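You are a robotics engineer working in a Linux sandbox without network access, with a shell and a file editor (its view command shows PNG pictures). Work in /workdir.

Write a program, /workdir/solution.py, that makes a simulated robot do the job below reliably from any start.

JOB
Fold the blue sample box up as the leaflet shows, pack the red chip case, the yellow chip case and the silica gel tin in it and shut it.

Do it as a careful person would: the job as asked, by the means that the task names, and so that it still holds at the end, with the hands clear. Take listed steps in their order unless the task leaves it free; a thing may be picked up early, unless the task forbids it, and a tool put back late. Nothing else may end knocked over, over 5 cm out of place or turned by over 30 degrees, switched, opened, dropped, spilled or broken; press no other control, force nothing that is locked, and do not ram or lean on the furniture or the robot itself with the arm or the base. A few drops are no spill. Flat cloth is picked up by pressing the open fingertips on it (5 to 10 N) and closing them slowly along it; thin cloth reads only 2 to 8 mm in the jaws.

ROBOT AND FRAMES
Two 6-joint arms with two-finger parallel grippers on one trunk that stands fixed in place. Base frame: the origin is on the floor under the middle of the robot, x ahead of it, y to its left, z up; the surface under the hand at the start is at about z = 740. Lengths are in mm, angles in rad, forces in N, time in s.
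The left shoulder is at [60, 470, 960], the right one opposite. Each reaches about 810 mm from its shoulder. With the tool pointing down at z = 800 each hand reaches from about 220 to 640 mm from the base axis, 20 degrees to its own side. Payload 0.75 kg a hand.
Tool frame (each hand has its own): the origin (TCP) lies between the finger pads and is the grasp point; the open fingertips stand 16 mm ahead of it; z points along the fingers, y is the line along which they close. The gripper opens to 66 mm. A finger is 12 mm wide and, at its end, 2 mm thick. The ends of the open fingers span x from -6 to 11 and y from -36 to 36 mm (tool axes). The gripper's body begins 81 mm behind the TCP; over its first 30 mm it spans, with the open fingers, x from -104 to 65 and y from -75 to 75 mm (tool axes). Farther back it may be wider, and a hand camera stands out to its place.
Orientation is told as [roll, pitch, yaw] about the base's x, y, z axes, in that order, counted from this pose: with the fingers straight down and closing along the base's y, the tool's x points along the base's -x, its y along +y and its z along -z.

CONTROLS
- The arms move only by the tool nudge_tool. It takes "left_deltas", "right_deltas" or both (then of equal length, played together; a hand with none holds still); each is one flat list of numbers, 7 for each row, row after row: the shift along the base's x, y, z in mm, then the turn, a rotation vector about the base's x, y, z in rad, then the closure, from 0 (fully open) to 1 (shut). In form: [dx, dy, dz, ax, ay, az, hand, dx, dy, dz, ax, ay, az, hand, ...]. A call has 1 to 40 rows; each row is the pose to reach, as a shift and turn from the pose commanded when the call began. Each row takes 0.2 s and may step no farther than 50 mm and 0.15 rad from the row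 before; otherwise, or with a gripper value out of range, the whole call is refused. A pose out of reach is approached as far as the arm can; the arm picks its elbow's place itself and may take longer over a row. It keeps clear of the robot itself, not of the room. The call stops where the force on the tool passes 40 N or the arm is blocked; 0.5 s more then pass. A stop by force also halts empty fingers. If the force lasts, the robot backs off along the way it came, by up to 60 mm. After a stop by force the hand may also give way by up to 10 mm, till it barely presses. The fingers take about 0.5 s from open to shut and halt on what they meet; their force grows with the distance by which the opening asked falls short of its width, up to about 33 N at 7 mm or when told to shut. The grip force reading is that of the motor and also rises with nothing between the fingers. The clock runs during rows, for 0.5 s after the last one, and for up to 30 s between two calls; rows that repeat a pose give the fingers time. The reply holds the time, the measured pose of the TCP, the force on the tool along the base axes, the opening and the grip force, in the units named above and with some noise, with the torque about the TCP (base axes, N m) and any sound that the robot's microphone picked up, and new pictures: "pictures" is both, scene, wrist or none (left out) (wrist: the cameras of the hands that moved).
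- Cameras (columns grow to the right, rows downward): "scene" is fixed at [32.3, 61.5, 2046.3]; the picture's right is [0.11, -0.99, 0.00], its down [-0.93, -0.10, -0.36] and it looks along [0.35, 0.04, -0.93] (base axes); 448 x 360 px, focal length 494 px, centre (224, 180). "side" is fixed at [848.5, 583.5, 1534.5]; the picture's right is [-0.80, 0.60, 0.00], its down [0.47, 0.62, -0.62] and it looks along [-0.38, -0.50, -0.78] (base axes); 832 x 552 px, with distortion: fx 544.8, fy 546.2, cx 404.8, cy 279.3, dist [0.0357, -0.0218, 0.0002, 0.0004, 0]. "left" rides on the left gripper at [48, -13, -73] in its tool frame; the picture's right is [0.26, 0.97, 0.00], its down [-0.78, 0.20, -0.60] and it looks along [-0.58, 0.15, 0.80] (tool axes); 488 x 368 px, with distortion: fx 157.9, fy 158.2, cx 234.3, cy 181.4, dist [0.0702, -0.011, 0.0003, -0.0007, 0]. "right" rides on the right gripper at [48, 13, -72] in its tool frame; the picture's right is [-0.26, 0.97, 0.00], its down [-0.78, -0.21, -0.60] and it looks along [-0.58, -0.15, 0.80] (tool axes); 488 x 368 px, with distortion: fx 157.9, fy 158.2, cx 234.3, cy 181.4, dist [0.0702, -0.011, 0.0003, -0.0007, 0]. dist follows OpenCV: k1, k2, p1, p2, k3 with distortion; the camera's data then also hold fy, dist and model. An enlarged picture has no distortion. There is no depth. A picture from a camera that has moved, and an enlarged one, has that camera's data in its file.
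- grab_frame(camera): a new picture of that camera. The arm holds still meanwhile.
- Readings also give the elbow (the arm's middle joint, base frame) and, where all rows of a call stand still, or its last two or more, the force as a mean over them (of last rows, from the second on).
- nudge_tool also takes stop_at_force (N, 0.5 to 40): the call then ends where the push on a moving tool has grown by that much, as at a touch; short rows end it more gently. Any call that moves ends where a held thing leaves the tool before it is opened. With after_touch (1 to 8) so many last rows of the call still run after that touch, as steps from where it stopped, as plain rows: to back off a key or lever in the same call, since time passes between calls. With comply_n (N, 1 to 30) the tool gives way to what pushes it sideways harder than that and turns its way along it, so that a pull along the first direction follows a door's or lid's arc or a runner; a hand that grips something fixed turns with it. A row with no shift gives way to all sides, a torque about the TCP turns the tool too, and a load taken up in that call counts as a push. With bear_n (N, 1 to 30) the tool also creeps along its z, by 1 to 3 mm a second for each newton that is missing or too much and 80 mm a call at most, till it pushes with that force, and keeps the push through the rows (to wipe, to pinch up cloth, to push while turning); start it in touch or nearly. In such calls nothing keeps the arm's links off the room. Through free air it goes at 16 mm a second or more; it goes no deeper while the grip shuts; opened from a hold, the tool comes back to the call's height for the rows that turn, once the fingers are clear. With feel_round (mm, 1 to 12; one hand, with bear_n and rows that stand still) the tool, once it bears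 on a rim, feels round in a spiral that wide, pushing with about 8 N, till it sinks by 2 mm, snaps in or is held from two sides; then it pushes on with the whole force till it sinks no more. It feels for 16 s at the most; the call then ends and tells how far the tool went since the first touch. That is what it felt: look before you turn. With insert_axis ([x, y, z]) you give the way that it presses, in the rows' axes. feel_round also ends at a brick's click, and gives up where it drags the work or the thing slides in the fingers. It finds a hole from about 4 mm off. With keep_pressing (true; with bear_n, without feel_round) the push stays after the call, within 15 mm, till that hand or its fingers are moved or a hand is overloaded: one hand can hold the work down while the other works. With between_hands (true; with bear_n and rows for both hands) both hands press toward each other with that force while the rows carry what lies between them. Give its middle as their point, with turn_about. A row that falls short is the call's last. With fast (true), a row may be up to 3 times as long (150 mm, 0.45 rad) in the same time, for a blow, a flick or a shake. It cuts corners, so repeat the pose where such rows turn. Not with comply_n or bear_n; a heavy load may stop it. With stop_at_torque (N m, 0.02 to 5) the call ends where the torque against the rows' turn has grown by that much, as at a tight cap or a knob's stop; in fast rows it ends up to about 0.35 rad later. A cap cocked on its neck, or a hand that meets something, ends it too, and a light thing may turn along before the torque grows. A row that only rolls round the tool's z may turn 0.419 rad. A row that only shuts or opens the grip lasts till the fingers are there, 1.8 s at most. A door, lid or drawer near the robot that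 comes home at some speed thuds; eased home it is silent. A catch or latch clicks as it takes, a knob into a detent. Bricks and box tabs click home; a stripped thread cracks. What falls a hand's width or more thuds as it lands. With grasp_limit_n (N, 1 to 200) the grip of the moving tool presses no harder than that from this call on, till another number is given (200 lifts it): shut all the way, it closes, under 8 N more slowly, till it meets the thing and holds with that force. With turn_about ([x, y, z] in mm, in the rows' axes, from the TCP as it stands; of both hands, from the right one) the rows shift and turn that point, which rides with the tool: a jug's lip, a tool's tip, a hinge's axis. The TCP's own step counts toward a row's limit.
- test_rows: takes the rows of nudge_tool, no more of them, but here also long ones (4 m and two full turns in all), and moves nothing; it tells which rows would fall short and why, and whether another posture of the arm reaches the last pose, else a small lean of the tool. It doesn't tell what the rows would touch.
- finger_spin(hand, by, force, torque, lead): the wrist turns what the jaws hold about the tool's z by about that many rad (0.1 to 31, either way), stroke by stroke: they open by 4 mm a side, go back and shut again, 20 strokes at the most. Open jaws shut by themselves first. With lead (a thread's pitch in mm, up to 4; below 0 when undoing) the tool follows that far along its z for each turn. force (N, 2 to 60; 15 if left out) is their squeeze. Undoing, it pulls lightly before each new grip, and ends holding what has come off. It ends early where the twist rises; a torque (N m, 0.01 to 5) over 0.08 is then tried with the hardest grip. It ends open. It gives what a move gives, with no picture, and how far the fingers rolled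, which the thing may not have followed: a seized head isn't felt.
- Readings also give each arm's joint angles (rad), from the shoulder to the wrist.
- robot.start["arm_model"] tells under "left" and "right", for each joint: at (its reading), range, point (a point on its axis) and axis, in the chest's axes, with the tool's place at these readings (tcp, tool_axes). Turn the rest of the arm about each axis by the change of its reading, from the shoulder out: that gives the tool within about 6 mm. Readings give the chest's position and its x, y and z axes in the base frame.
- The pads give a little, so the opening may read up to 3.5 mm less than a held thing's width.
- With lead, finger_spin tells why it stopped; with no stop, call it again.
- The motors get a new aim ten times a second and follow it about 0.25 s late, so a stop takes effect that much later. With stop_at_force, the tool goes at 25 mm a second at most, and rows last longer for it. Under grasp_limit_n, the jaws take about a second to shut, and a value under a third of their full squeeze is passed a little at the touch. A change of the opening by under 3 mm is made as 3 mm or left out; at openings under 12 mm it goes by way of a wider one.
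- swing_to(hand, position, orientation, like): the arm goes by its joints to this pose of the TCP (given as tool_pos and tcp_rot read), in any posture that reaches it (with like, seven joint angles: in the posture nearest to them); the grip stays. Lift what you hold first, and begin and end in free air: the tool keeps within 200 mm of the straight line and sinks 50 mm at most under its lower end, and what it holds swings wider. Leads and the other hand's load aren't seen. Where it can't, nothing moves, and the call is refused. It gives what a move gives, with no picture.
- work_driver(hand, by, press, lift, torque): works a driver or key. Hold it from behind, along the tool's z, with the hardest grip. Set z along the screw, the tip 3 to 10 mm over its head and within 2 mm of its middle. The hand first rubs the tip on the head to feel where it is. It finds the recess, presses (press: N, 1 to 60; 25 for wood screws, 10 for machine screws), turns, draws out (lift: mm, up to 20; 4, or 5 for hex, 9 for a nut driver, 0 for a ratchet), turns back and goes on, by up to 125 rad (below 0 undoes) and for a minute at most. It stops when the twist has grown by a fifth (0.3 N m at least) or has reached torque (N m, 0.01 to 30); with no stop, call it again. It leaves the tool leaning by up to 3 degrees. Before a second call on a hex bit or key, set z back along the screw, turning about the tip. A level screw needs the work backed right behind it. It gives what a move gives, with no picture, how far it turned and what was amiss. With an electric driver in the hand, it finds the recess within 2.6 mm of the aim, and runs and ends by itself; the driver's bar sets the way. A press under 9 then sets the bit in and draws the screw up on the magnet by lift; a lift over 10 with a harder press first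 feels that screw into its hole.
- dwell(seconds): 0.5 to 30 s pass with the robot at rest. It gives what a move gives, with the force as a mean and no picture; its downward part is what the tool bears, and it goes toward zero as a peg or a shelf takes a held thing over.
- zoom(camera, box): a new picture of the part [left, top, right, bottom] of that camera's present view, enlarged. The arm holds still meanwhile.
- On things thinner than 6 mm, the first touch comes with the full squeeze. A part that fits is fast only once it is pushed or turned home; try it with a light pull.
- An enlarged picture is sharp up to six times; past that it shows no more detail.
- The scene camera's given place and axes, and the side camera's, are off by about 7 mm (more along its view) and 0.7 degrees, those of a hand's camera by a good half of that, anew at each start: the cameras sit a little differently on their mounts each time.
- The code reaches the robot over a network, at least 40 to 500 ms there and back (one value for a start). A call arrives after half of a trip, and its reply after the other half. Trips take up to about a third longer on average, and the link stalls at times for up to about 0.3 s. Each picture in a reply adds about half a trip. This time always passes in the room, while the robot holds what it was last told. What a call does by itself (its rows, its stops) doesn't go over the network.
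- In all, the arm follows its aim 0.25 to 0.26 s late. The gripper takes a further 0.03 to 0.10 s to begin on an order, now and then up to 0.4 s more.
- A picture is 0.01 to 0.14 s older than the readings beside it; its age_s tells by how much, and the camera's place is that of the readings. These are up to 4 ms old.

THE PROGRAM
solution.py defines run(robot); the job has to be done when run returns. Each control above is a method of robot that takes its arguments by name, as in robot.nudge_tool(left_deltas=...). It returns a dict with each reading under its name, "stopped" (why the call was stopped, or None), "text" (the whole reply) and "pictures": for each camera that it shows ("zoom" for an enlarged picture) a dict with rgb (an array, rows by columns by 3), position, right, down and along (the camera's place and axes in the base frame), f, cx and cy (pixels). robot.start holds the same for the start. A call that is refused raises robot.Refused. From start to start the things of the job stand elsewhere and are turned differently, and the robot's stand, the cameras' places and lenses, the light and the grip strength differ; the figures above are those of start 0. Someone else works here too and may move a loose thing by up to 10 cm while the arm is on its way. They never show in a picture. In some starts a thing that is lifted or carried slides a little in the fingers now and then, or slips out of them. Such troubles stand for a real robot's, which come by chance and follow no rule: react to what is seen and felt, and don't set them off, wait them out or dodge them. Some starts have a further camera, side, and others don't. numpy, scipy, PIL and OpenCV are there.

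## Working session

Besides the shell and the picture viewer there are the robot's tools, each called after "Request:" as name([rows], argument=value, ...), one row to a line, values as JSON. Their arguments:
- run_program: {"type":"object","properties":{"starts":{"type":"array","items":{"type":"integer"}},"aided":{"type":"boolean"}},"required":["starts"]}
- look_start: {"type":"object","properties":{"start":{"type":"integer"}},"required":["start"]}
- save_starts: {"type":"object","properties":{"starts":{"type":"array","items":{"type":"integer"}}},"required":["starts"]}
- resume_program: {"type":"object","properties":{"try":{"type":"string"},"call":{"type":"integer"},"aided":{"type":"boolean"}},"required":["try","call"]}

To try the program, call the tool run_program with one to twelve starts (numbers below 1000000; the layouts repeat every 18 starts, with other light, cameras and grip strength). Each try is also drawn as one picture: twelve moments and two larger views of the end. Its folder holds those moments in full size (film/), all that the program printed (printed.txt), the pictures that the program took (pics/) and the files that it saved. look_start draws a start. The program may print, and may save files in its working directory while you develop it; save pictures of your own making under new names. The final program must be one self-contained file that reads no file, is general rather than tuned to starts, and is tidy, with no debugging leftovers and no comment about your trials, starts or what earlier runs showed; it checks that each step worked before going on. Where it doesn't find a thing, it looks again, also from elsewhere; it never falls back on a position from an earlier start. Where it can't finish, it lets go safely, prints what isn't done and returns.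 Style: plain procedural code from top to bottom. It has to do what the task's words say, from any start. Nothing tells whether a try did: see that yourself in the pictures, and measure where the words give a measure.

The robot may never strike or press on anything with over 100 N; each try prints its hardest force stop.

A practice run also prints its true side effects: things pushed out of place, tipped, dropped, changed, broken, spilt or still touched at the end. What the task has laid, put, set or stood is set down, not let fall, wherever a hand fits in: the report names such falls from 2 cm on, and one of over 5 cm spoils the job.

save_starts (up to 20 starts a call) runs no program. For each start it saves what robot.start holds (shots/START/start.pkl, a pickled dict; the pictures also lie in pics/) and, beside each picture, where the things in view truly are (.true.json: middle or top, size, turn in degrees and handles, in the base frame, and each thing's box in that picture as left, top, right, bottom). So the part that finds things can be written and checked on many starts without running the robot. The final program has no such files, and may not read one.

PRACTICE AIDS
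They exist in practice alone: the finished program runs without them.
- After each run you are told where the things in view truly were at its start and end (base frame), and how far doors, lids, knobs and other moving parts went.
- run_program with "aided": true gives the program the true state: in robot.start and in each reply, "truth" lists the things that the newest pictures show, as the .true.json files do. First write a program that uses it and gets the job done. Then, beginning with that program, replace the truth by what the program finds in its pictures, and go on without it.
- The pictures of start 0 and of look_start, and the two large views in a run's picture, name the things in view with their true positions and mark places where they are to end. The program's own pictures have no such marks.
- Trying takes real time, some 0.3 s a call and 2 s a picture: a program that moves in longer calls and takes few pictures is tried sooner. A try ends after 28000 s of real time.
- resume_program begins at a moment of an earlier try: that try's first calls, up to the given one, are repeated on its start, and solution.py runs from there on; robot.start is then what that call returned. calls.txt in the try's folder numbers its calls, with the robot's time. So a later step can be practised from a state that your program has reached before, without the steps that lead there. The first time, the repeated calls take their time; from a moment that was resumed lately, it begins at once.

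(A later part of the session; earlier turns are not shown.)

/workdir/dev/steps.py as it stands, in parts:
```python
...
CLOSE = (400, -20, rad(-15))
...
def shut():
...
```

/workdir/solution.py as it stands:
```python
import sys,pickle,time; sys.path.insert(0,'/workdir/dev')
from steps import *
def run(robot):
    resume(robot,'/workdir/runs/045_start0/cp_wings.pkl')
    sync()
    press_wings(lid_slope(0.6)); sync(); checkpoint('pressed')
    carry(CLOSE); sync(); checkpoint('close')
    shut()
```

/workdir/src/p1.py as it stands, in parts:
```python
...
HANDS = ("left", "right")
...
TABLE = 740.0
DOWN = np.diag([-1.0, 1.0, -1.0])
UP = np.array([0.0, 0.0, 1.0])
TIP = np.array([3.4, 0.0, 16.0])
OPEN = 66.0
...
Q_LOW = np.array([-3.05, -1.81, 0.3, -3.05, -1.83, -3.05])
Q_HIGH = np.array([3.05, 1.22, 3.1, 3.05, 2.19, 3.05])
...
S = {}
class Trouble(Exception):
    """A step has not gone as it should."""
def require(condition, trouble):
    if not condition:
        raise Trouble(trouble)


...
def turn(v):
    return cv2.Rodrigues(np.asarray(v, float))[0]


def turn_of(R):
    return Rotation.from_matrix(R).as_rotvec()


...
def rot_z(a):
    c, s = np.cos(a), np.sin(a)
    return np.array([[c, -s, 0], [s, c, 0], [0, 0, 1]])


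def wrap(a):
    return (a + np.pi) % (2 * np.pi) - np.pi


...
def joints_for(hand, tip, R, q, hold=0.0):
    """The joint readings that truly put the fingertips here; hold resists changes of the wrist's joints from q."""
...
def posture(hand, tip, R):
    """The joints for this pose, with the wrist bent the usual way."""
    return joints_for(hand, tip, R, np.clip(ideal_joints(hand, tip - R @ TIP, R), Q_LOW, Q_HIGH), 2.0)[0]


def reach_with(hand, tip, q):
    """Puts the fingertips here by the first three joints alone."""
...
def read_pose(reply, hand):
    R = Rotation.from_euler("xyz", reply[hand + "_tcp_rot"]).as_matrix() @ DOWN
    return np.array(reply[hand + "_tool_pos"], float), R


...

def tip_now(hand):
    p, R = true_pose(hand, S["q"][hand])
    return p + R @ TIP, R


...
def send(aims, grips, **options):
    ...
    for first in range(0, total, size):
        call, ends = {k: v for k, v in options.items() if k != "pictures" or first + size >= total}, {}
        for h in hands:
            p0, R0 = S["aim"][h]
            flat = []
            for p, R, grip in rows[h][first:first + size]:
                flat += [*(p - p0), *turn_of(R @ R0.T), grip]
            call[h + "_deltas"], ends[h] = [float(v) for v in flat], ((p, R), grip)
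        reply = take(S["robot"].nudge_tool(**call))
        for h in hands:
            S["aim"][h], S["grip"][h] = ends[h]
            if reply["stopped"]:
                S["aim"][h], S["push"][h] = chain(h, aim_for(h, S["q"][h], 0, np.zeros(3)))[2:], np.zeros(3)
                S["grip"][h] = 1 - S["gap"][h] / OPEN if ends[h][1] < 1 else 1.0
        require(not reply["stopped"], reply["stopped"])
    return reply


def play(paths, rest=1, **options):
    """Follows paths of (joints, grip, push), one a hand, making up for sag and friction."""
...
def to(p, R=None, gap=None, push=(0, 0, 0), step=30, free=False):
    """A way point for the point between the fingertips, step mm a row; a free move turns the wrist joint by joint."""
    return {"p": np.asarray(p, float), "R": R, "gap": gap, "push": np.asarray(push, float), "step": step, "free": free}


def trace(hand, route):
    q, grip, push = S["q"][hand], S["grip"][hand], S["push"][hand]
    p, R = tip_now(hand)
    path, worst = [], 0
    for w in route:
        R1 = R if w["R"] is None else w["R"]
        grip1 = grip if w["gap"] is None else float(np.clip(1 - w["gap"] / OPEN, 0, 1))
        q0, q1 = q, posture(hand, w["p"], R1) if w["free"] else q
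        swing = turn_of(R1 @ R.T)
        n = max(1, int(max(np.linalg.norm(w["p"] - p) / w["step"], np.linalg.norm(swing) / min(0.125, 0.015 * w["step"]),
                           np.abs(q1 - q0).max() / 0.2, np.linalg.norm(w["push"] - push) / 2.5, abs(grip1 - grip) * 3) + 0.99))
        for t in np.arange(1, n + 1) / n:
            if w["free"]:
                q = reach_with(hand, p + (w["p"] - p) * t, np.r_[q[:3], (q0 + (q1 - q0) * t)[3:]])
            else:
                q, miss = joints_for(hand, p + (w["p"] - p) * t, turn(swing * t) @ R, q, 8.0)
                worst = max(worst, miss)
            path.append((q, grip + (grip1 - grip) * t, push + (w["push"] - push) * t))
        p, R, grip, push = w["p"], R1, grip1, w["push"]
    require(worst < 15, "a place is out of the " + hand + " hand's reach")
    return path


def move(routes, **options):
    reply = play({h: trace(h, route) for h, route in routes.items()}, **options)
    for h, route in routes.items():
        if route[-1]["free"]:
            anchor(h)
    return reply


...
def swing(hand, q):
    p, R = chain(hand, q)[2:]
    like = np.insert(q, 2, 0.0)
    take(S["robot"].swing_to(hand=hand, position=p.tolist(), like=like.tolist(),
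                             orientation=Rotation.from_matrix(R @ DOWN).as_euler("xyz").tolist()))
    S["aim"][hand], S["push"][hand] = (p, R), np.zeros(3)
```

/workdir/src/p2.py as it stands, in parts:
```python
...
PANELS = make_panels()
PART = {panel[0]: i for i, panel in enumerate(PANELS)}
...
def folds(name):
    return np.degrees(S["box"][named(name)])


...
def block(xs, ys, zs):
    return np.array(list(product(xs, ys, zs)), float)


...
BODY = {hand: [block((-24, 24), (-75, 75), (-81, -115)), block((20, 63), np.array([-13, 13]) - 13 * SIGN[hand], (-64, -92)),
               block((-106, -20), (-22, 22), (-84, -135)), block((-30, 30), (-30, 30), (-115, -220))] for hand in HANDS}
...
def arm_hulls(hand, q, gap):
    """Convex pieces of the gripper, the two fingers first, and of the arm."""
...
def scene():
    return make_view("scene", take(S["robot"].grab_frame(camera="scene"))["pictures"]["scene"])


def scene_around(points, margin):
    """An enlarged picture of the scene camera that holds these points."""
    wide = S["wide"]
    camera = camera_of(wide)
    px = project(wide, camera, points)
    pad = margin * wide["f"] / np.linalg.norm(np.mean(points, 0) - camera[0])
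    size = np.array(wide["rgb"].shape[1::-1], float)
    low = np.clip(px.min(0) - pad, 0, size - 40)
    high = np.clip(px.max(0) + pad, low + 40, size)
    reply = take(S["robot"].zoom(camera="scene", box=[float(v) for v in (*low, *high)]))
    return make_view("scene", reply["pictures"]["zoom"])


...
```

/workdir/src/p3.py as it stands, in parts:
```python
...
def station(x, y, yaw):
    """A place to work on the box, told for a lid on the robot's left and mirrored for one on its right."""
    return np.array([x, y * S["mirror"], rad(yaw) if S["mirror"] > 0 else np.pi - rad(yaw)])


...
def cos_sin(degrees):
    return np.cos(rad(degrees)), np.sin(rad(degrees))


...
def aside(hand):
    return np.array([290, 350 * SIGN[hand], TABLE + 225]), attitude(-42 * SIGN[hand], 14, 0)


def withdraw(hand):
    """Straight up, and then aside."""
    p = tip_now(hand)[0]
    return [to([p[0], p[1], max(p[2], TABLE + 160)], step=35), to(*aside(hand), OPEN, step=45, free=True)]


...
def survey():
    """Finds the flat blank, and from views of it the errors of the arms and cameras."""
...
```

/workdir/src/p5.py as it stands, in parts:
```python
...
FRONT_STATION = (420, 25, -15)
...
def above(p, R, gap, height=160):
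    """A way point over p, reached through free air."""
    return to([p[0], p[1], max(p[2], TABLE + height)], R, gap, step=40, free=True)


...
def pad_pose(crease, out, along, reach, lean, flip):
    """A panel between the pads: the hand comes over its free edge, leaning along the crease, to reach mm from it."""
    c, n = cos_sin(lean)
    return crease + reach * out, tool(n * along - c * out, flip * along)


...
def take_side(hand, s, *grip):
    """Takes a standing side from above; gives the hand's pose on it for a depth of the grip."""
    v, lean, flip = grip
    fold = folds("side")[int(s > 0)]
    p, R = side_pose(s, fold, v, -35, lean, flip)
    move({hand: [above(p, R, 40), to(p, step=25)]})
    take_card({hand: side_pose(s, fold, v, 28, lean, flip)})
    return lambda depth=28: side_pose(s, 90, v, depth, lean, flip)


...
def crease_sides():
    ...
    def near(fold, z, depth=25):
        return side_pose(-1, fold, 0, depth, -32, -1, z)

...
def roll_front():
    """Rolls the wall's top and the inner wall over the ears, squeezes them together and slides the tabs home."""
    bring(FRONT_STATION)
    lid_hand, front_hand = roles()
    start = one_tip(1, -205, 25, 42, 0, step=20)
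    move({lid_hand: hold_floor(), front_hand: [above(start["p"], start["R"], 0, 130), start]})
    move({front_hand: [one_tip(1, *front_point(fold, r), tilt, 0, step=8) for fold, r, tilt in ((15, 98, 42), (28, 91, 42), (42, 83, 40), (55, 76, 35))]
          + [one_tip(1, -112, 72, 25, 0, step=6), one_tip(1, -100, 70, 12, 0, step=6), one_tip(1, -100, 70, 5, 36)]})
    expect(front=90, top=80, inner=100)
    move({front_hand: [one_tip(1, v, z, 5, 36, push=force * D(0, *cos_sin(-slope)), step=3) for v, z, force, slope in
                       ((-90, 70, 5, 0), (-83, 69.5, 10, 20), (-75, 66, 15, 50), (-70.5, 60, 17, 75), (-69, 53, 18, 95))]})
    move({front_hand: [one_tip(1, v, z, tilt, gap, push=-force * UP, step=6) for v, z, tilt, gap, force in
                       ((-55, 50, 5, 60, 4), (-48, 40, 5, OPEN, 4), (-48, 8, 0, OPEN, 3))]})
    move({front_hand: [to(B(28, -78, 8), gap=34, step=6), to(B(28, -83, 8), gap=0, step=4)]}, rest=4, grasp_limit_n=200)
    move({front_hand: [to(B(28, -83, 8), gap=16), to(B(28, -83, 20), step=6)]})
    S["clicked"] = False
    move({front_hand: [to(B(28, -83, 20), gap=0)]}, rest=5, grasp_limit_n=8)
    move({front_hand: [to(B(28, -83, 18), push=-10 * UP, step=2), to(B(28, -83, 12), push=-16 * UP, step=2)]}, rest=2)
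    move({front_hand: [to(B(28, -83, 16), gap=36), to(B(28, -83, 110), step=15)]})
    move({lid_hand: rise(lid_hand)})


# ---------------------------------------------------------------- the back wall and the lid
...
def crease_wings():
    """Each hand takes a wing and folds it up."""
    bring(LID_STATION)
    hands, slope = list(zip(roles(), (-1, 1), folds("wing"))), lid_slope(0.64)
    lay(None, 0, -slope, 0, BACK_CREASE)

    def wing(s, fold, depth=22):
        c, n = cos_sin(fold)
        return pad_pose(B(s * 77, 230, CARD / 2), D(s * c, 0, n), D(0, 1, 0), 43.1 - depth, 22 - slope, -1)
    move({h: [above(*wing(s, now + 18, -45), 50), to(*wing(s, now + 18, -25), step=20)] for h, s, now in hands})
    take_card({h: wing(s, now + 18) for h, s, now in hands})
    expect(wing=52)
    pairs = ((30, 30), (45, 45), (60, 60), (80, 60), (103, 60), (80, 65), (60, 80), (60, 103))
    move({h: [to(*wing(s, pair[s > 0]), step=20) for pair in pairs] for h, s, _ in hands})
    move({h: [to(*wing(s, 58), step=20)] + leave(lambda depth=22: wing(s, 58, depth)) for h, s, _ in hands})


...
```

```bash
cd /workdir; python3 - <<'EOF'
s=open('src/p5.py').read()
old=s[s.index('    move({front_hand: [to(B(28, -83, 8), gap=16)'):s.index('    move({front_hand: [to(B(28, -83, 16), gap=36)')]
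new='''    S["clicked"] = False
    for squeeze in (8, 14, 8):
        if not S["clicked"]:
            move({front_hand: [to(B(28, -83, 10), gap=16), to(B(28, -83, 20), step=5)]})
            move({front_hand: [to(B(28, -83, 20), gap=0)]}, rest=5, grasp_limit_n=squeeze)
            move({front_hand: [to(B(28, -83, 18), push=-10 * UP, step=2), to(B(28, -83, 12), push=-(10 + 0.8 * squeeze) * UP, step=1)]}, rest=2)
'''
s=s.replace(old,new)
open('src/p5.py','w').write(s)
s=open('src/p1.py').read()
s=s.replace('''        reply = take(S["robot"].nudge_tool(**call))
''','''        reply = order("nudge_tool", **call)
''').replace('''    take(S["robot"].swing_to(hand=hand, position=p.tolist(), like=like.tolist(),
                             orientation=Rotation.from_matrix(R @ DOWN).as_euler("xyz").tolist()))
''','''    order("swing_to", hand=hand, position=p.tolist(), like=like.tolist(),
          orientation=Rotation.from_matrix(R @ DOWN).as_euler("xyz").tolist())
''').replace('''def tip_now(hand):''','''def order(control, **arguments):
    try:
        return take(getattr(S["robot"], control)(**arguments))
    except S["robot"].Refused as refusal:
        raise Trouble(f"{control} was refused: {refusal}") from refusal


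def tip_now(hand):''')
open('src/p1.py','w').write(s)
s=open('src/p2.py').read()
s=s.replace('take(S["robot"].grab_frame(camera="scene"))','order("grab_frame", camera="scene")')
s=s.replace('take(S["robot"].zoom(camera="scene", box=[float(v) for v in (*low, *high)]))','order("zoom", camera="scene", box=[float(v) for v in (*low, *high)])')
open('src/p2.py','w').write(s)
EOF
grep -n "def begin" -A22 dev/motion.py; grep -n "def send" -A48 dev/motion.py | tail -22
cat > src/p4.py <<'EOF'
EOF
cat > src/p7.py <<'EOF'
# ---------------------------------------------------------------- the job

def begin(robot):
    S.update(robot=robot, q={}, gap={}, goal={}, aim={}, clicked=False, mirror=1, box=np.zeros(len(PANELS) + 2),
             grip={h: 0.0 for h in HANDS}, push={h: np.zeros(3) for h in HANDS},
             errors={"scene": np.zeros(6), "left": np.zeros(23), "right": np.zeros(23)})
    take(robot.start)
    S["wide"] = make_view("scene", robot.start["pictures"]["scene"])
    for hand in HANDS:
        S["aim"][hand] = read_pose(robot.start, hand)


def let_go():
    """Lowers what is held, opens the fingers and draws them back, whatever they meet on the way."""
    def lower(hand, p, R):
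        low = (np.vstack(BODY[hand]) @ R[2]).min() - TIP @ R[2] + p[2] - TABLE
        held = S["grip"][hand] > 0.3 and S["gap"][hand] > 0.8 and np.abs(R[2, 1]) < 0.5 or 0.8 < S["gap"][hand] < 8
        return [to(p - held * np.clip(min(p[2] - TABLE - 30, low - 12), 0, 200) * UP, step=12)]

    def release(hand, p, R):
        return [to(p, gap=min(S["gap"][hand] + 24, OPEN) if S["gap"][hand] > 0.8 else None), to(p - 45 * R[:, 2], step=10)]
    for stage in (lower, release):
        for hand in HANDS:
            try:
                move({hand: stage(hand, *tip_now(hand))})
            except Trouble as trouble:
                print("While letting go:", trouble)


STEPS = (
    (crease_sides, ("side",), lambda: folds("side").min() > 35),
    (press_sides, ("side", "front_ear", "back_ear"), lambda: folds("side").min() > 80),
    (fold_front_ears, ("front_ear", "side"), lambda: folds("front_ear").min() > 78),
    (fold_back_ears, ("back_ear", "side"), lambda: folds("back_ear").min() > 78),
    (crease_front, ("front", "top", "inner"), lambda: folds("front")[0] > 20),
    (roll_front, ("front", "side"), lambda: S["clicked"] and folds("front")[0] > 80),
    (crease_back, ("back", "lid"), lambda: folds("back")[0] > 14),
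    (crease_flap, ("back", "lid", "flap"), lambda: folds("flap")[0] > 35),
    (crease_wings, ("back", "lid", "wing"), lambda: folds("wing").min() > 35),
    (press_wings, ("back", "lid", "wing"), lambda: folds("wing").min() > 86),
    (shut_lid, ("back", "lid"), lambda: folds("back")[0] + folds("lid")[0] > 175))


def accomplish(step, loose, done):
    """Works at a step until the pictures show it done."""
    for _ in range(4):
        if done():
            return
        try:
            step()
        except Trouble as trouble:
            print(f"{step.__name__}: {trouble}; looking again")
            let_go()
        look(*loose)
    require(done(), step.__name__ + " does not succeed")


def prepare():
    for hand in HANDS:
        swing(hand, posture(hand, *aside(hand)))
    survey()


def run(robot):
    begin(robot)
    left = list(STEPS)
    try:
        prepare()
        while left:
            accomplish(*left[0])
            left.pop(0)
        print("The box is folded, packed and shut.")
    except Trouble as trouble:
        let_go()
        print(f"Gave up: {trouble}. Not done:", ", ".join(step.__name__ for step, _, _ in left))
EOF
cat > src/tail.py <<'EOF'


# ================================================================ DEV TAIL
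import pickle, time, zlib
np.set_printoptions(suppress=True, precision=1, linewidth=200)
_run, _take, _move, _look, _make_view, _accomplish = run, take, move, look, make_view, accomplish
T_NAMES = {"front": "front wall", "top": "wall top", "inner": "inner wall", "back": "back wall", "lid": "lid", "flap": "lid flap"}
G = {"n": 0, "step": "", "reply": {}, "truth": {}, "looks": 0, "pics": [], "readings": {}}


class Counter:
    def __init__(s, robot): s.r = robot; s.start = robot.start; s.Refused = robot.Refused
    def __getattr__(s, k):
        f = getattr(s.r, k)
        def g(**a): G["n"] += 1; return f(**a)
        return g


def take(reply):
    G["readings"].update({k: v for k, v in reply.items() if k not in ("pictures", "truth", "text")})
    if reply.get("truth"): G["truth"] = {t["name"].replace("blue sample box ", ""): t for t in reply["truth"]}; G.setdefault("all", {}).update(G["truth"])
    if reply.get("heard"): print("     heard", reply["heard"])
    if reply.get("stopped"): print("     STOP", reply["stopped"])
    return _take(reply)


def make_view(name, picture):
    v = _make_view(name, picture)
    G["pics"].append((name, {k: (cv2.imencode(".png", x)[1] if k == "rgb" else x) for k, x in picture.items()}, dict(S["q"]), dict(S["gap"])))
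    return v


def true_box():
    T = G.get("all", {})
    if "blue sample box" not in T: return None
    b, box, names = T["blue sample box"], S["box"].copy(), dict(T_NAMES)
    for s, t in zip("-+", ("left", "right")[::S["mirror"]]):
        names.update({"side" + s: t + " side", "front_ear" + s: t + " front ear", "back_ear" + s: t + " back ear", "wing" + s: t + " lid wing"})
    box[:3] = b["centre"][0], b["centre"][1], rad(b["yaw"])
    for k, n in names.items():
        if n in T: box[2 + PART[k]] = rad(T[n]["now"])
    return box


SHORT = [p[0].replace("front_ear", "fe").replace("back_ear", "be").replace("side", "s").replace("wing", "w").replace("front", "fr").replace("inner", "in") for p in PANELS[1:]]
def show(box):
    tilt = G.get("all", {}).get("blue sample box", {}).get("tilt")
    return f"({box[0]:.0f},{box[1]:.0f},{np.degrees(wrap(box[2])):.0f}){' tilt%d' % tilt if tilt else ''} " + " ".join(f"{n}{a:+.0f}".replace("++", "+ ").replace("-+", "- ") for n, a in zip(SHORT, np.degrees(box[3:])) if abs(a) > 1.5)


def dump(tag, **more):
    G["looks"] += 1
    pickle.dump({"pics": G["pics"], "S": {k: v for k, v in S.items() if k not in ("robot", "wide")}, "truth": true_box(), "things": G.get("all"), **more}, open(f"look_{G['looks']:02d}_{tag}.pkl", "wb"))
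    G["pics"] = []


def move(routes, **options):
    reply = _move(routes, **options)
    if G["step"] in DEV["verbose"] or "all" in DEV["verbose"]:
        if G["all"]: order("grab_frame", camera="scene")
        r, s = G["readings"], f"  c{G['n']} t{G['readings']['time']:.0f}"
        for h in routes:
            g, R = S["goal"][h]; p, Rn = tip_now(h); flat = rot_z(S["box"][2]) * [S["mirror"], 1, 1]
            i = lambda v: "[" + ",".join(str(int(round(x))) for x in v @ flat) + "]"
            s += f" | {h[0]} {i(p - [*S['box'][:2], TABLE])} e{i(p - g)} F{i(np.array(r[h + '_ft_force']))} g{S['gap'][h]}"
        b = true_box()
        if b is not None:
            old = G.get("last", b * 0); G["last"] = b.copy(); c = b.copy(); c[3:] *= np.abs(b - old)[3:] > 0.02
            s += " | " + show(c)
        print(s)
    return reply


def look(*loose):
    guess, G["pics"], t0, verbose = S["box"].copy(), [], time.process_time(), DEV["verbose"]
    DEV["verbose"] = ()
    try:
        _look(*loose); failed = ""
    except Trouble as e:
        failed = "FAILED " + str(e)
        if not DEV["truth"]: dump(G["step"], guess=guess, loose=loose); raise
    finally:
        DEV["verbose"] = verbose
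    b = true_box()
    dump(G["step"], guess=guess, loose=loose)
    if b is None: return print(f" look{G['looks']} t{G['readings']['time']:.0f}", show(S["box"]))
    d = S["box"] - b; d[2] = wrap(d[2])
    print(f" look{G['looks']} t{G['readings']['time']:.0f}", show(b), f"| err {d[0]:.1f},{d[1]:.1f},{np.degrees(d[2]):.1f}", *[f"{n}:{a:+.0f}" for n, a in zip(SHORT, np.degrees(d[3:])) if abs(a) > 3.5], failed, f"cpu{time.process_time() - t0:.0f}")
    if DEV["truth"]:
        S["box"][3:] = b[3:]
        if np.hypot(*d[:2]) > 3 or abs(d[2]) > 0.03: S["box"][:3] = b[:3]
        lay()


def checkpoint(tag):
    pickle.dump({"S": {k: v for k, v in S.items() if k != "robot"}, "G": {k: v for k, v in G.items() if k != "pics"}}, open(f"cp_{tag}.pkl", "wb"))
    print(f"== {tag} call {G['n']}")


def run(robot):
    G["all"] = {}
    names = [s[0].__name__ for s in STEPS]
    try:
        if DEV["resume"]:
            d = pickle.load(open(DEV["resume"], "rb")); S.update(d["S"]); G.update(d["G"]); S["robot"] = Counter(robot); take(robot.start)
            first = names.index(DEV["resume"].split("cp_")[-1][:-4])
        else:
            begin(Counter(robot)); first = 0
            prepare()
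            b = true_box(); dump("survey")
            print(" survey", show(S["box"]), "truth", b[:2] if b is not None else "", np.degrees(b[2]) if b is not None else "")
        for step in STEPS[first:]:
            G["step"] = step[0].__name__
            checkpoint(G["step"])
            if G["step"] == DEV["stop"]: return
            accomplish(*step)
        print("DONE")
    except Trouble as trouble:
        print("GAVE UP", trouble)
        let_go()
EOF
cat > tools/build.py <<'EOF'
"""build.py [final] | [resume=path] [verbose=a,b] [stop=step] [truth=0/1]"""
import sys,glob
src=''.join(open(f).read() for f in sorted(glob.glob('/workdir/src/p[0-9].py')))
open('/workdir/dev/final.py','w').write(src)
if 'final' not in sys.argv:
    a=dict(x.split('=') for x in sys.argv[1:])
    DEV={'resume':'/workdir/runs/'+a['resume'] if 'resume' in a else None,'verbose':tuple(a.get('verbose','').split(',')),'stop':a.get('stop'),'truth':int(a.get('truth',0))}
    src+=open('/workdir/src/tail.py').read()+f'\nDEV = {DEV!r}\n'
compile(src,'solution','exec')
open('/workdir/solution.py','w').write(src)
EOF
cat > tools/dry2.py <<'EOF'
"""dry run of the steps: dry2.py start [step,step]"""
import sys,json,glob,time; sys.path.insert(0,'/workdir/dev')
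import final as P
from final import *
from scipy.optimize import nnls
np.set_printoptions(suppress=True,precision=0,linewidth=200)
PLATE=block((-300,180),(-650,650),(760,835))
def dist(Pp,Q):
    lo=np.maximum(Pp.min(0)-Q.max(0),Q.min(0)-Pp.max(0)).max()
    if lo>40: return lo
    Dd=(Pp[:,None]-Q[None]).reshape(-1,3)
    w=nnls(np.vstack([Dd.T,1e4*np.ones(len(Dd))]),np.r_[0,0,0,1e4],maxiter=2000)[0]
    return np.linalg.norm(w@Dd)
NAMES=['f1','f2','rail','cam','d405','wrist','fore','upper']
info={'xmax':0,'rows':0,'low':[]}
def fplay(paths,rest=1,**k):
    worst={}; line=[f.lineno for f in __import__('traceback').extract_stack() if f.filename.endswith('final.py')][-2]
    for i in range(max(len(p) for p in paths.values())):
        qs=dict(S['q']); gaps=dict(S['gap'])
        for h,p in paths.items(): q,g,_=p[min(i,len(p)-1)]; qs[h]=q; gaps[h]=OPEN*(1-g)
        H={h:arm_hulls(h,qs[h],gaps[h]) for h in HANDS}; out={}
        for h in paths:
            out[h[0]+'-table']=min((c[:,2].min()-TABLE+6,n) for c,n in zip(H[h][2:],NAMES[2:]))
            out[h[0]+'-stand']=min((dist(c,PLATE),n) for c,n in zip(H[h][:7],NAMES))
            V=np.vstack(H[h][:7]); V=V[V[:,2]<TABLE+200]
            if len(V): out[h[0]+'-leaflet']=((660+0.25*(V[:,2]-TABLE)-V[:,0])[np.abs(V[:,1])<330].min(initial=99),'')
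            info['low']+=[v for v in V if v[2]<TABLE+25]
        out['hands']=min((dist(a,b),n+'/'+m) for a,n in zip(H['left'],NAMES) for b,m in zip(H['right'],NAMES))
        for n,v in out.items():
            if n not in worst or v[0]<worst[n][0]: worst[n]=(*v,i)
    for h,p in paths.items():
        Q=np.degrees([c[0] for c in p])
        if np.abs(Q[:,4]).min()<11 or Q[:,4].min()<0: print('   SINGULAR',line,h,Q[:,4].min().round())
        if (Q>np.degrees(Q_HIGH)-4).any() or (Q<np.degrees(Q_LOW)+4).any() or Q[:,2].min()<28: print('   LIMIT',line,h,Q.min(0).round(),Q.max(0).round())
        S['q'][h],S['grip'][h],S['push'][h]=p[-1]; S['gap'][h]=max(OPEN*(1-p[-1][1]),1.9); S['goal'][h]=tip_now(h)
        if k.get('grasp_limit_n')==14 and abs(S['gap'][h]-40)<1: S['gap'][h]=52
        if p[-1][1]==1-40/66 and len(paths)==1: S['gap'][h]=52
    bad={n:(round(v[0]),*v[1:]) for n,v in worst.items() if v[0]<12}
    if bad: print('   CLOSE',line,bad)
    info['rows']+=max(len(p) for p in paths.values())+5
    if 'grasp_limit_n' in k and k['grasp_limit_n']==8: S['clicked']=True
    return {'pictures':{}}
P.play=fplay; P.anchor=lambda h:None
def flook(*l): P.move({h:withdraw(h) for h in HANDS}); lay()
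P.look=flook
def fsurvey(): S['box'][:3]=station(*FRONT_STATION); lay()
P.survey=fsurvey
if __name__=='__main__':
  for n in sys.argv[1].split(','):
    T={t['name']:t for t in json.load(open(f'/workdir/shots/{n}/pics/000_scene.true.json'))['things']}
    b=T['blue sample box']; box=np.zeros(17); box[:3]=b['centre'][0],b['centre'][1],rad(b['yaw'])
    S.update(q={},gap={h:66 for h in HANDS},goal={},aim={},clicked=False,mirror=1 if np.cos(box[2])>0 else -1,box=box,grip={h:0. for h in HANDS},push={h:np.zeros(3) for h in HANDS},errors={'scene':np.zeros(6),'left':np.zeros(23),'right':np.zeros(23)})
    for h in HANDS: S['q'][h]=posture(h,*aside(h))
    lay(); print('start',n,b['centre'],b['yaw'])
    for step,loose,done in STEPS[:int(sys.argv[2]) if len(sys.argv)>2 else 99]:
        if step.__name__ in('pack','clear_table'): continue
        if len(sys.argv)<3: print(step.__name__,info['rows'])
        try: step()
        except Trouble as e: print('   TROUBLE',e,[f.lineno for f in __import__('traceback').extract_tb(e.__traceback__)])
        flook()
  np.save('/tmp/low.npy',np.array(info['low']))
EOF
python3 tools/build.py truth=1 && time python3 tools/dry2.py 0
```

```text
322:def begin(robot):
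323-    S.clear()
324-    S.update(robot=robot, q={}, gap={}, goal={})
325-    take(robot.start)
326-    S["errors"] = {h: np.zeros(23) for h in HANDS}
327-    S["aim"] = {h: read_pose(robot.start, h) for h in HANDS}
328-    S["grip"] = {h: 0.0 for h in HANDS}
329-    S["push"] = {h: np.zeros(3) for h in HANDS}
209-            print("   TEXT", odd, {k: v for k, v in reply.items() if not k.startswith(("left", "right", "time", "chest", "stop", "text", "truth", "pic"))})
210-        if reply["stopped"]:
211-            print("STOPPED", reply["stopped"])
212-            for h in hands:
213-                S["aim"][h] = chain(h, aim_for(h, S["q"][h], 0, np.zeros(3)))[2:]
214-            break
215-    S.setdefault("log", []).append({h: (aims[h][-1], S["q"][h], reply[h + "_ft_force"], reply[h + "_ft_torque"]) for h in hands})
216-    return reply
217-
218-
219-def play(paths, rest=1, **options):
220-    """Follows paths of (joints, grip, push), one a hand, making up for sag and friction."""
221-    count = max(len(path) for path in paths.values())
222-    aims, grips = {h: [] for h in paths}, {h: [] for h in paths}
223-    before = {h: (S["q"][h], S["grip"][h], S["push"][h]) for h in paths}
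224-    ways = {h: np.zeros(6) for h in paths}
225-
226-    def add(states):
227-        for h, (q, grip, push) in states.items():
228-            aims[h].append(aim_for(h, q, ways[h], push))
229-            grips[h].append(grip)
230-    for k in range(count + rest):
start 0 [434.0, 20.0, 741.0] -3.0
crease_sides 0
   CLOSE 936 {'l-stand': (3, 'wrist', 17)}
   CLOSE 823 {'l-stand': (9, 'wrist', 0)}Traceback (most recent call last):
  File "/workdir/tools/dry2.py", line 60, in <module>
    flook()
    ~~~~~^^
  File "/workdir/tools/dry2.py", line 44, in flook
    def flook(*l): P.move({h:withdraw(h) for h in HANDS}); lay()
                   ~~~~~~^^^^^^^^^^^^^^^^^^^^^^^^^^^^^^^^
  File "/workdir/dev/final.py", line 288, in move
    reply = play({h: trace(h, route) for h, route in routes.items()}, **options)
  File "/workdir/tools/dry2.py", line 17, in fplay
    worst={}; line=[f.lineno for f in __import__('traceback').extract_stack() if f.filename.endswith('final.py')][-2]
                   ~~~~~~~~~~~~~~~~~~~~~~~~~~~~~~~~~~~~~~~~~~~~~~~~~~~~~~~~~~~~~~~~~~~~~~~~~~~~~~~~~~~~~~~~~~~~~~^^^^
IndexError: list index out of range

real	0m0.817s
user	0m0.869s
sys	0m0.064s
```

```bash
cd /workdir; sed -i "s/if f.filename.endswith('final.py')\]\[-2\]/if f.filename.endswith('final.py')][:-1]/" tools/dry2.py; time python3 tools/dry2.py 0
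```

```text
start 0 [434.0, 20.0, 741.0] -3.0
crease_sides 0
   CLOSE [936] {'l-stand': (3, 'wrist', 17)}
   CLOSE [938, 823] {'l-stand': (9, 'wrist', 0)}
press_sides 260
fold_front_ears 343
fold_back_ears 637
crease_front 842
roll_front 1049
crease_back 1257
crease_flap 1406
   LIMIT [1102, 832] right [ 28. -16.  20.   6.  63. -37.] [ 42.  62. 124.  18.  80. -21.]
crease_wings 1551
   CLOSE [1131] {'hands': (0, 'rail/rail', 14)}
press_wings 1731
shut_lid 2013
real	0m3.948s
user	0m4.091s
sys	0m0.060s
```

```bash
cd /workdir; python3 - <<'EOF'
s=open('src/p5.py').read()
s=s.replace("move({hand: [above(p, R, 40), to(p, step=25)]})","move({hand: [above(p, R, 40, 125), to(p, step=25)]})")
s=s.replace("pairs = ((30, 30), (45, 45), (60, 60), (80, 60), (103, 60), (80, 65), (60, 80), (60, 103))","pairs = ((30, 30), (45, 45), (60, 52), (80, 50), (102, 48), (80, 52), (62, 62), (52, 80), (48, 102))")
s=s.replace("depth, -32, -1, z)","depth, -40, -1, z)")
open('src/p5.py','w').write(s)
EOF
python3 tools/build.py truth=1 && python3 tools/dry2.py 0 | grep -B1 "^  "; python3 tools/dry2.py 1,2,3,4,5,6,7,8,9,10,11,12,13,14,15,16,17 1;  python3 tools/dry2.py 3 | grep -B1 "^  "
```

```text
crease_wings 1548
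   CLOSE [1131] {'hands': (0, 'rail/rail', 15)}
start 1 [479.0, 60.0, 741.0] 1.0
start 2 [447.0, 44.0, 741.0] 2.0
start 3 [362.0, 31.0, 741.0] -146.0
start 4 [391.0, -35.0, 741.0] 144.0
start 5 [491.0, 112.0, 741.0] 174.0
start 6 [426.0, 66.0, 741.0] 24.0
start 7 [415.0, -55.0, 741.0] 22.0
start 8 [388.0, 50.0, 741.0] -169.0
   SINGULAR [928, 920] left 8.0
start 9 [433.0, 42.0, 741.0] 3.0
start 10 [507.0, 55.0, 741.0] 160.0
start 11 [468.0, 283.0, 741.0] 22.0
start 12 [447.0, 27.0, 741.0] -157.0
start 13 [461.0, -54.0, 741.0] 16.0
start 14 [394.0, -8.0, 741.0] 30.0
start 15 [425.0, -49.0, 741.0] 24.0
start 16 [449.0, 100.0, 741.0] 160.0
start 17 [448.0, -100.0, 741.0] -2.0
crease_wings 1626
   CLOSE [1131] {'hands': (0, 'rail/rail', 15)}
```

```bash
cd /workdir; sed -n '1131p;928p;920p' dev/final.py; cat > /tmp/t.py <<'EOF'
import sys; sys.path.insert(0,'/workdir/tools'); from dry2 import *
S.update(mirror=1,box=np.zeros(17),errors={h:np.zeros(23) for h in HANDS})
S['box'][:3]=station(*LID_STATION); lay(None,0,-24,0,BACK_CREASE)
def wing(s, fold, depth=22):
    c, n = cos_sin(fold)
    return pad_pose(B(s * 77, 230, CARD / 2), D(s * c, 0, n), D(0, 1, 0), 43.1 - depth, 22 - 24, -1)
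for a in (18,60,102):
    for h,s in zip(HANDS,(-1,1)): print(a,h,wing(s,a)[0],np.degrees(posture(h,*wing(s,a))))
EOF
python3 /tmp/t.py
```

```text
    move({front_hand: [to(B(0, -75, 30), A(90, 27, 0), step=9)]})
    lift_blank()
    move({h: [to(*wing(s, pair[s > 0]), step=20) for pair in pairs] for h, s, _ in hands})
18 left [510.  97. 806.] [ 21.  51.  89.  99.  60. -73.]
18 right [510. -97. 806.] [ 21.  51.  89.  99.  60. -73.]
60 left [505.  88. 816.] [36. 36. 90. 33. 23.  2.]
60 right [505. -88. 816.] [36. 36. 90. 33. 23.  2.]
102 left [504.  73. 819.] [ 50.  56.  46. -25.  75.  59.]
102 right [504. -73. 819.] [ 50.  56.  46. -25.  75.  59.]
```

```bash
cd /workdir; python3 - <<'EOF'
s=open('src/p1.py').read()
old=s[s.index('def trace(hand, route):'):s.index('    for h, route in routes.items():\n        if route[-1]["free"]')]
new='''def leg(hand, start, w, least):
    """The joints, grip, push and pose of each row from this start to a way point."""
    q, grip, push, p, R = start
    R1 = R if w["R"] is None else w["R"]
    grip1 = grip if w["gap"] is None else float(np.clip(1 - w["gap"] / OPEN, 0, 1))
    q0, q1 = q, posture(hand, w["p"], R1) if w["free"] else q
    swing, rows = turn_of(R1 @ R.T), []
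    n = int(0.99 + max(least, np.linalg.norm(w["p"] - p) / w["step"], np.linalg.norm(swing) / min(0.125, 0.015 * w["step"]),
                       np.abs(q1 - q0).max() / 0.2, np.linalg.norm(w["push"] - push) / 2.5, abs(grip1 - grip) * 3))
    for t in np.arange(1, n + 1) / n:
        pose = p + (w["p"] - p) * t, turn(swing * t) @ R
        if w["free"]:
            q = reach_with(hand, pose[0], np.r_[q[:3], (q0 + (q1 - q0) * t)[3:]])
        else:
            q, miss = joints_for(hand, *pose, q, 8.0)
            require(miss < 15, f"a place is out of the {hand} hand's reach")
        rows.append((q, grip + (grip1 - grip) * t, push + (w["push"] - push) * t, *pose))
    return rows


def move(routes, **options):
    """Takes the hands through their way points; they reach their first, their second and so on together."""
    paths = {h: [(S["q"][h], S["grip"][h], S["push"][h], *tip_now(h))] for h in routes}
    for k in range(max(len(route) for route in routes.values())):
        going = [h for h in routes if k < len(routes[h])]
        rows = max(len(leg(h, paths[h][-1], routes[h][k], 1)) for h in going)
        for h in going:
            paths[h] += leg(h, paths[h][-1], routes[h][k], rows)
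    reply = play({h: [row[:3] for row in path[1:]] for h, path in paths.items()}, **options)
'''
s=s.replace(old,new)
open('src/p1.py','w').write(s)
EOF
python3 tools/build.py truth=1 verbose=all && python3 tools/dry2.py 0
```

```text
start 0 [434.0, 20.0, 741.0] -3.0
crease_sides 0
press_sides 269
fold_front_ears 352
fold_back_ears 645
crease_front 850
roll_front 1058
crease_back 1267
crease_flap 1415
crease_wings 1559
press_wings 1744
shut_lid 2027
```

Request:
run_program(starts=[0], aided=true)

```text
start 0: the program ran to its end; ended at 415 s after 153 calls; force stops 1, the hardest at 40 N; side effects: none; picture: runs/047_start0/film.png
truly, at the start (base frame, mm): blue sample box middle [434.0, 20.0, 741.0], turned -3.0 degrees; red chip case middle [616.0, -199.0, 749.0], turned -67.0 degrees; blue sample box inside top [434.0, 22.0, 743.0], turned -3.0 degrees; yellow chip case middle [430.0, -234.0, 749.0], turned 151.0 degrees; silica gel tin middle [633.0, 447.0, 748.0], turned -105.0 degrees; blue sample box left front ear middle [322.0, -87.0, 741.0], turned to -0.0 degrees (shut 90.0, open 0.0); blue sample box left lid wing middle [347.0, 247.0, 741.0], turned to 0.0 degrees (shut 90.0, open 0.0); blue sample box wall top middle [428.0, -121.0, 741.0], turned to -0.0 degrees (shut 90.0, open 0.0); blue sample box inner wall middle [426.0, -149.0, 741.0], turned to -0.0 degrees (shut 90.0, open 0.0); blue sample box front wall middle [429.0, -92.0, 741.0], turned to -0.0 degrees (shut 90.0, open 0.0); blue sample box left back ear middle [332.0, 137.0, 741.0], turned to 0.0 degrees (shut 90.0, open 0.0); blue sample box lid middle [443.0, 239.0, 741.0], turned to 0.0 degrees (shut 90.0, open 0.0); blue sample box back wall middle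 [439.0, 132.0, 741.0], turned to -0.0 degrees (shut 90.0, open 0.0); blue sample box left side middle [327.0, 25.0, 741.0], turned to -0.0 degrees (shut 90.0, open 0.0); blue sample box lid flap middle [448.0, 342.0, 741.0], turned to 0.0 degrees (shut 90.0, open 0.0); blue sample box right lid wing middle [540.0, 238.0, 741.0], turned to 0.0 degrees (shut 90.0, open 0.0)
truly, at the end (base frame, mm): blue sample box middle [452.0, 25.0, 742.0], turned -6.0 degrees; red chip case middle [616.0, -199.0, 749.0], turned -67.0 degrees; blue sample box inside top [452.0, 27.0, 743.0], turned -6.0 degrees; yellow chip case middle [430.0, -234.0, 749.0], turned 151.0 degrees; silica gel tin middle [633.0, 447.0, 748.0], turned -105.0 degrees; blue sample box left lid wing middle [379.0, 256.0, 742.0], turned to 0.0 degrees (shut 90.0, open 0.0); blue sample box left back ear middle [376.0, 145.0, 767.0], turned to -7.8 degrees (shut 90.0, open 0.0); blue sample box lid flap middle [485.0, 345.0, 742.0], turned to 0.0 degrees (shut 90.0, open 0.0); blue sample box lid middle [475.0, 243.0, 741.0], turned to 0.0 degrees (shut 90.0, open 0.0); blue sample box inner wall middle [435.0, -144.0, 742.0], turned to 1.3 degrees (shut 90.0, open 0.0); blue sample box left front ear middle [362.0, -79.0, 768.0], turned to 9.2 degrees (shut 90.0, open 0.0); blue sample box back wall middle [464.0, 137.0, 741.0], turned to 0.1 degrees (shut 90.0, open 0.0); blue sample box wall top middle [438.0, -116.0, 742.0], turned to 0.1 degrees (shut 90.0, open 0.0); blue sample box left side middle [369.0, 33.0, 767.0], turned to 84.7 degrees (shut 90.0, open 0.0); blue sample box right lid wing middle [571.0, 237.0, 742.0], turned to 0.2 degrees (shut 90.0, open 0.0); blue sample box front wall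 middle [441.0, -87.0, 742.0], turned to -0.2 degrees (shut 90.0, open 0.0)
truly, parts that move: blue sample box left front ear turns from 90 (shut) to 0 (open) degrees: -0 at the start, -19.7 to 19 on the way, 9.2 at the end; blue sample box left lid wing turns from 90 (shut) to 0 (open) degrees: 0 at the start, 0 to 0 on the way, 0 at the end; blue sample box wall top turns from 90 (shut) to 0 (open) degrees: -0 at the start, -0 to 2 on the way, 0.1 at the end; blue sample box inner wall turns from 90 (shut) to 0 (open) degrees: -0 at the start, -0 to 2.1 on the way, 1.3 at the end; blue sample box front wall turns from 90 (shut) to 0 (open) degrees: -0 at the start, -5.4 to 0.4 on the way, -0.2 at the end; blue sample box left back ear turns from 90 (shut) to 0 (open) degrees: 0 at the start, -19.9 to 0 on the way, -7.8 at the end; blue sample box lid turns from 90 (shut) to 0 (open) degrees: 0 at the start, 0 to 4.2 on the way, 0 at the end; blue sample box back wall turns from 90 (shut) to 0 (open) degrees: -0 at the start, -2.1 to 5.4 on the way, 0.1 at the end
18,23,-15) 
  c86 t216 | r [-62,-39,30] e[-5,3,-1] F[-1,-1,1] g0.0 | (423,23,-14) s- 124
  c88 t220 | r [-49,-112,108] e[0,-2,-3] F[-1,-1,-2] g0.0 | (423,23,-14) s- 85 fe- 2
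  c91 t233 | r [64,-38,32] e[12,-3,1] F[3,0,1] g0.0 | (421,24,-14) s+ 130
  c93 t237 | r [45,-106,109] e[0,0,-2] F[-1,0,-1] g0.0 | (416,23,-16) 
  c95 t242 | l [2,113,108] e[1,0,-2] F[1,0,-1] g45.4 | (416,22,-16) s+ 82
 look6 t248 (416,22,-16) s- 85 fe- 2 be--8 s+ 82 be+-6 | err 6.4,0.1,0.8 s-:-4 fe-:+97 s+:+6 fe+:+92  cpu0
  c99 t257 | l [0,115,5] e[0,0,1] F[-2,1,20] g44.8 | (416,22,-16) 
  c102 t269 | r [-60,-42,29] e[-3,0,-2] F[-2,-2,-1] g0.0 | (428,24,-12) s- 115
  c104 t273 | r [-48,-108,109] e[1,2,-2] F[1,2,-2] g0.0 | (428,23,-12) s- 85 fe- 3
  c107 t285 | r [67,-40,31] e[15,-5,0] F[0,-4,1] g0.0 | (423,24,-14) s+ 134
  c109 t290 | r [47,-106,109] e[1,0,-2] F[2,2,0] g0.0 | (414,22,-17) fe+ 3
  c111 t295 | l [-2,116,109] e[-2,0,-1] F[-4,1,-1] g44.8 | (414,22,-17) s+ 82
 look7 t300 (414,22,-17) s- 85 fe- 3 be--8 s+ 82 fe+ 3 be+-6 | err 4.8,-0.2,0.3 fe-:+95 s+:+5 fe+:+92  cpu0
  c115 t310 | l [0,114,5] e[0,-1,1] F[-1,2,22] g42.9 | (414,21,-17) 
  c118 t321 | r [-58,-41,29] e[-1,1,-2] F[0,3,-2] g0.0 | (432,23,-12) s- 110 fe- 5
  c120 t326 | r [-50,-108,108] e[-1,2,-3] F[1,1,-1] g0.0 | (432,23,-12) s- 85 fe- 8
  c123 t338 | r [51,-36,29] e[-1,-1,-2] F[-1,-1,-1] g0.0 | (432,23,-12) fe+ 5
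  c125 t342 | r [46,-105,109] e[1,1,-2] F[0,1,-1] g0.0 | (432,23,-12) 
  c127 t347 | l [5,120,109] e[0,0,-1] F[0,0,0] g43.2 | (433,22,-12) 
 look8 t353 (433,22,-12) s- 85 fe- 8 be--8 s+ 82 fe+ 5 be+-6 | err 2.1,0.6,0.5 fe-:+91 fe+:+89  cpu0
  c131 t362 | l [-1,114,5] e[-1,-1,1] F[-4,4,25] g44.8 | (433,22,-12) 
  c134 t374 | r [-58,-43,34] e[-1,-1,3] F[0,-1,0] g0.0 | (452,25,-6) s- 107 fe- 6
  c136 t379 | r [-51,-110,113] e[-2,0,2] F[-2,-3,-1] g0.0 | (452,25,-6) s- 85 fe- 9
  c139 t391 | r [51,-36,35] e[-1,-1,4] F[-4,-4,0] g0.0 | (452,25,-6) 
  c141 t396 | r [46,-108,112] e[1,-2,1] F[3,3,-1] g0.0 | (452,25,-6) 
  c143 t400 | l [6,121,108] e[0,0,-2] F[0,0,-1] g44.8 | (452,25,-6) 
 look9 t406 (452,25,-6) s- 85 fe- 9 be--8 s+ 82 fe+ 5 be+-6 | err 2.9,0.3,0.4 fe-:+79 fe+:+92  cpu0
GAVE UP fold_front_ears does not succeed
  c147 t408 | l [-195,306,223] e[0,-1,0] F[-1,0,1] g64.8 | (452,25,-6) 
  c149 t410 | r [-130,-391,228] e[-1,-1,0] F[1,0,-2] g65.9 | (452,25,-6) 
  c151 t412 | l [-205,312,264] e[-1,0,-3] F[-1,2,-2] g64.8 | (452,25,-6) 
  c153 t415 | r [-137,-401,274] e[0,-1,2] F[2,0,1] g65.9 | (452,25,-6)
```

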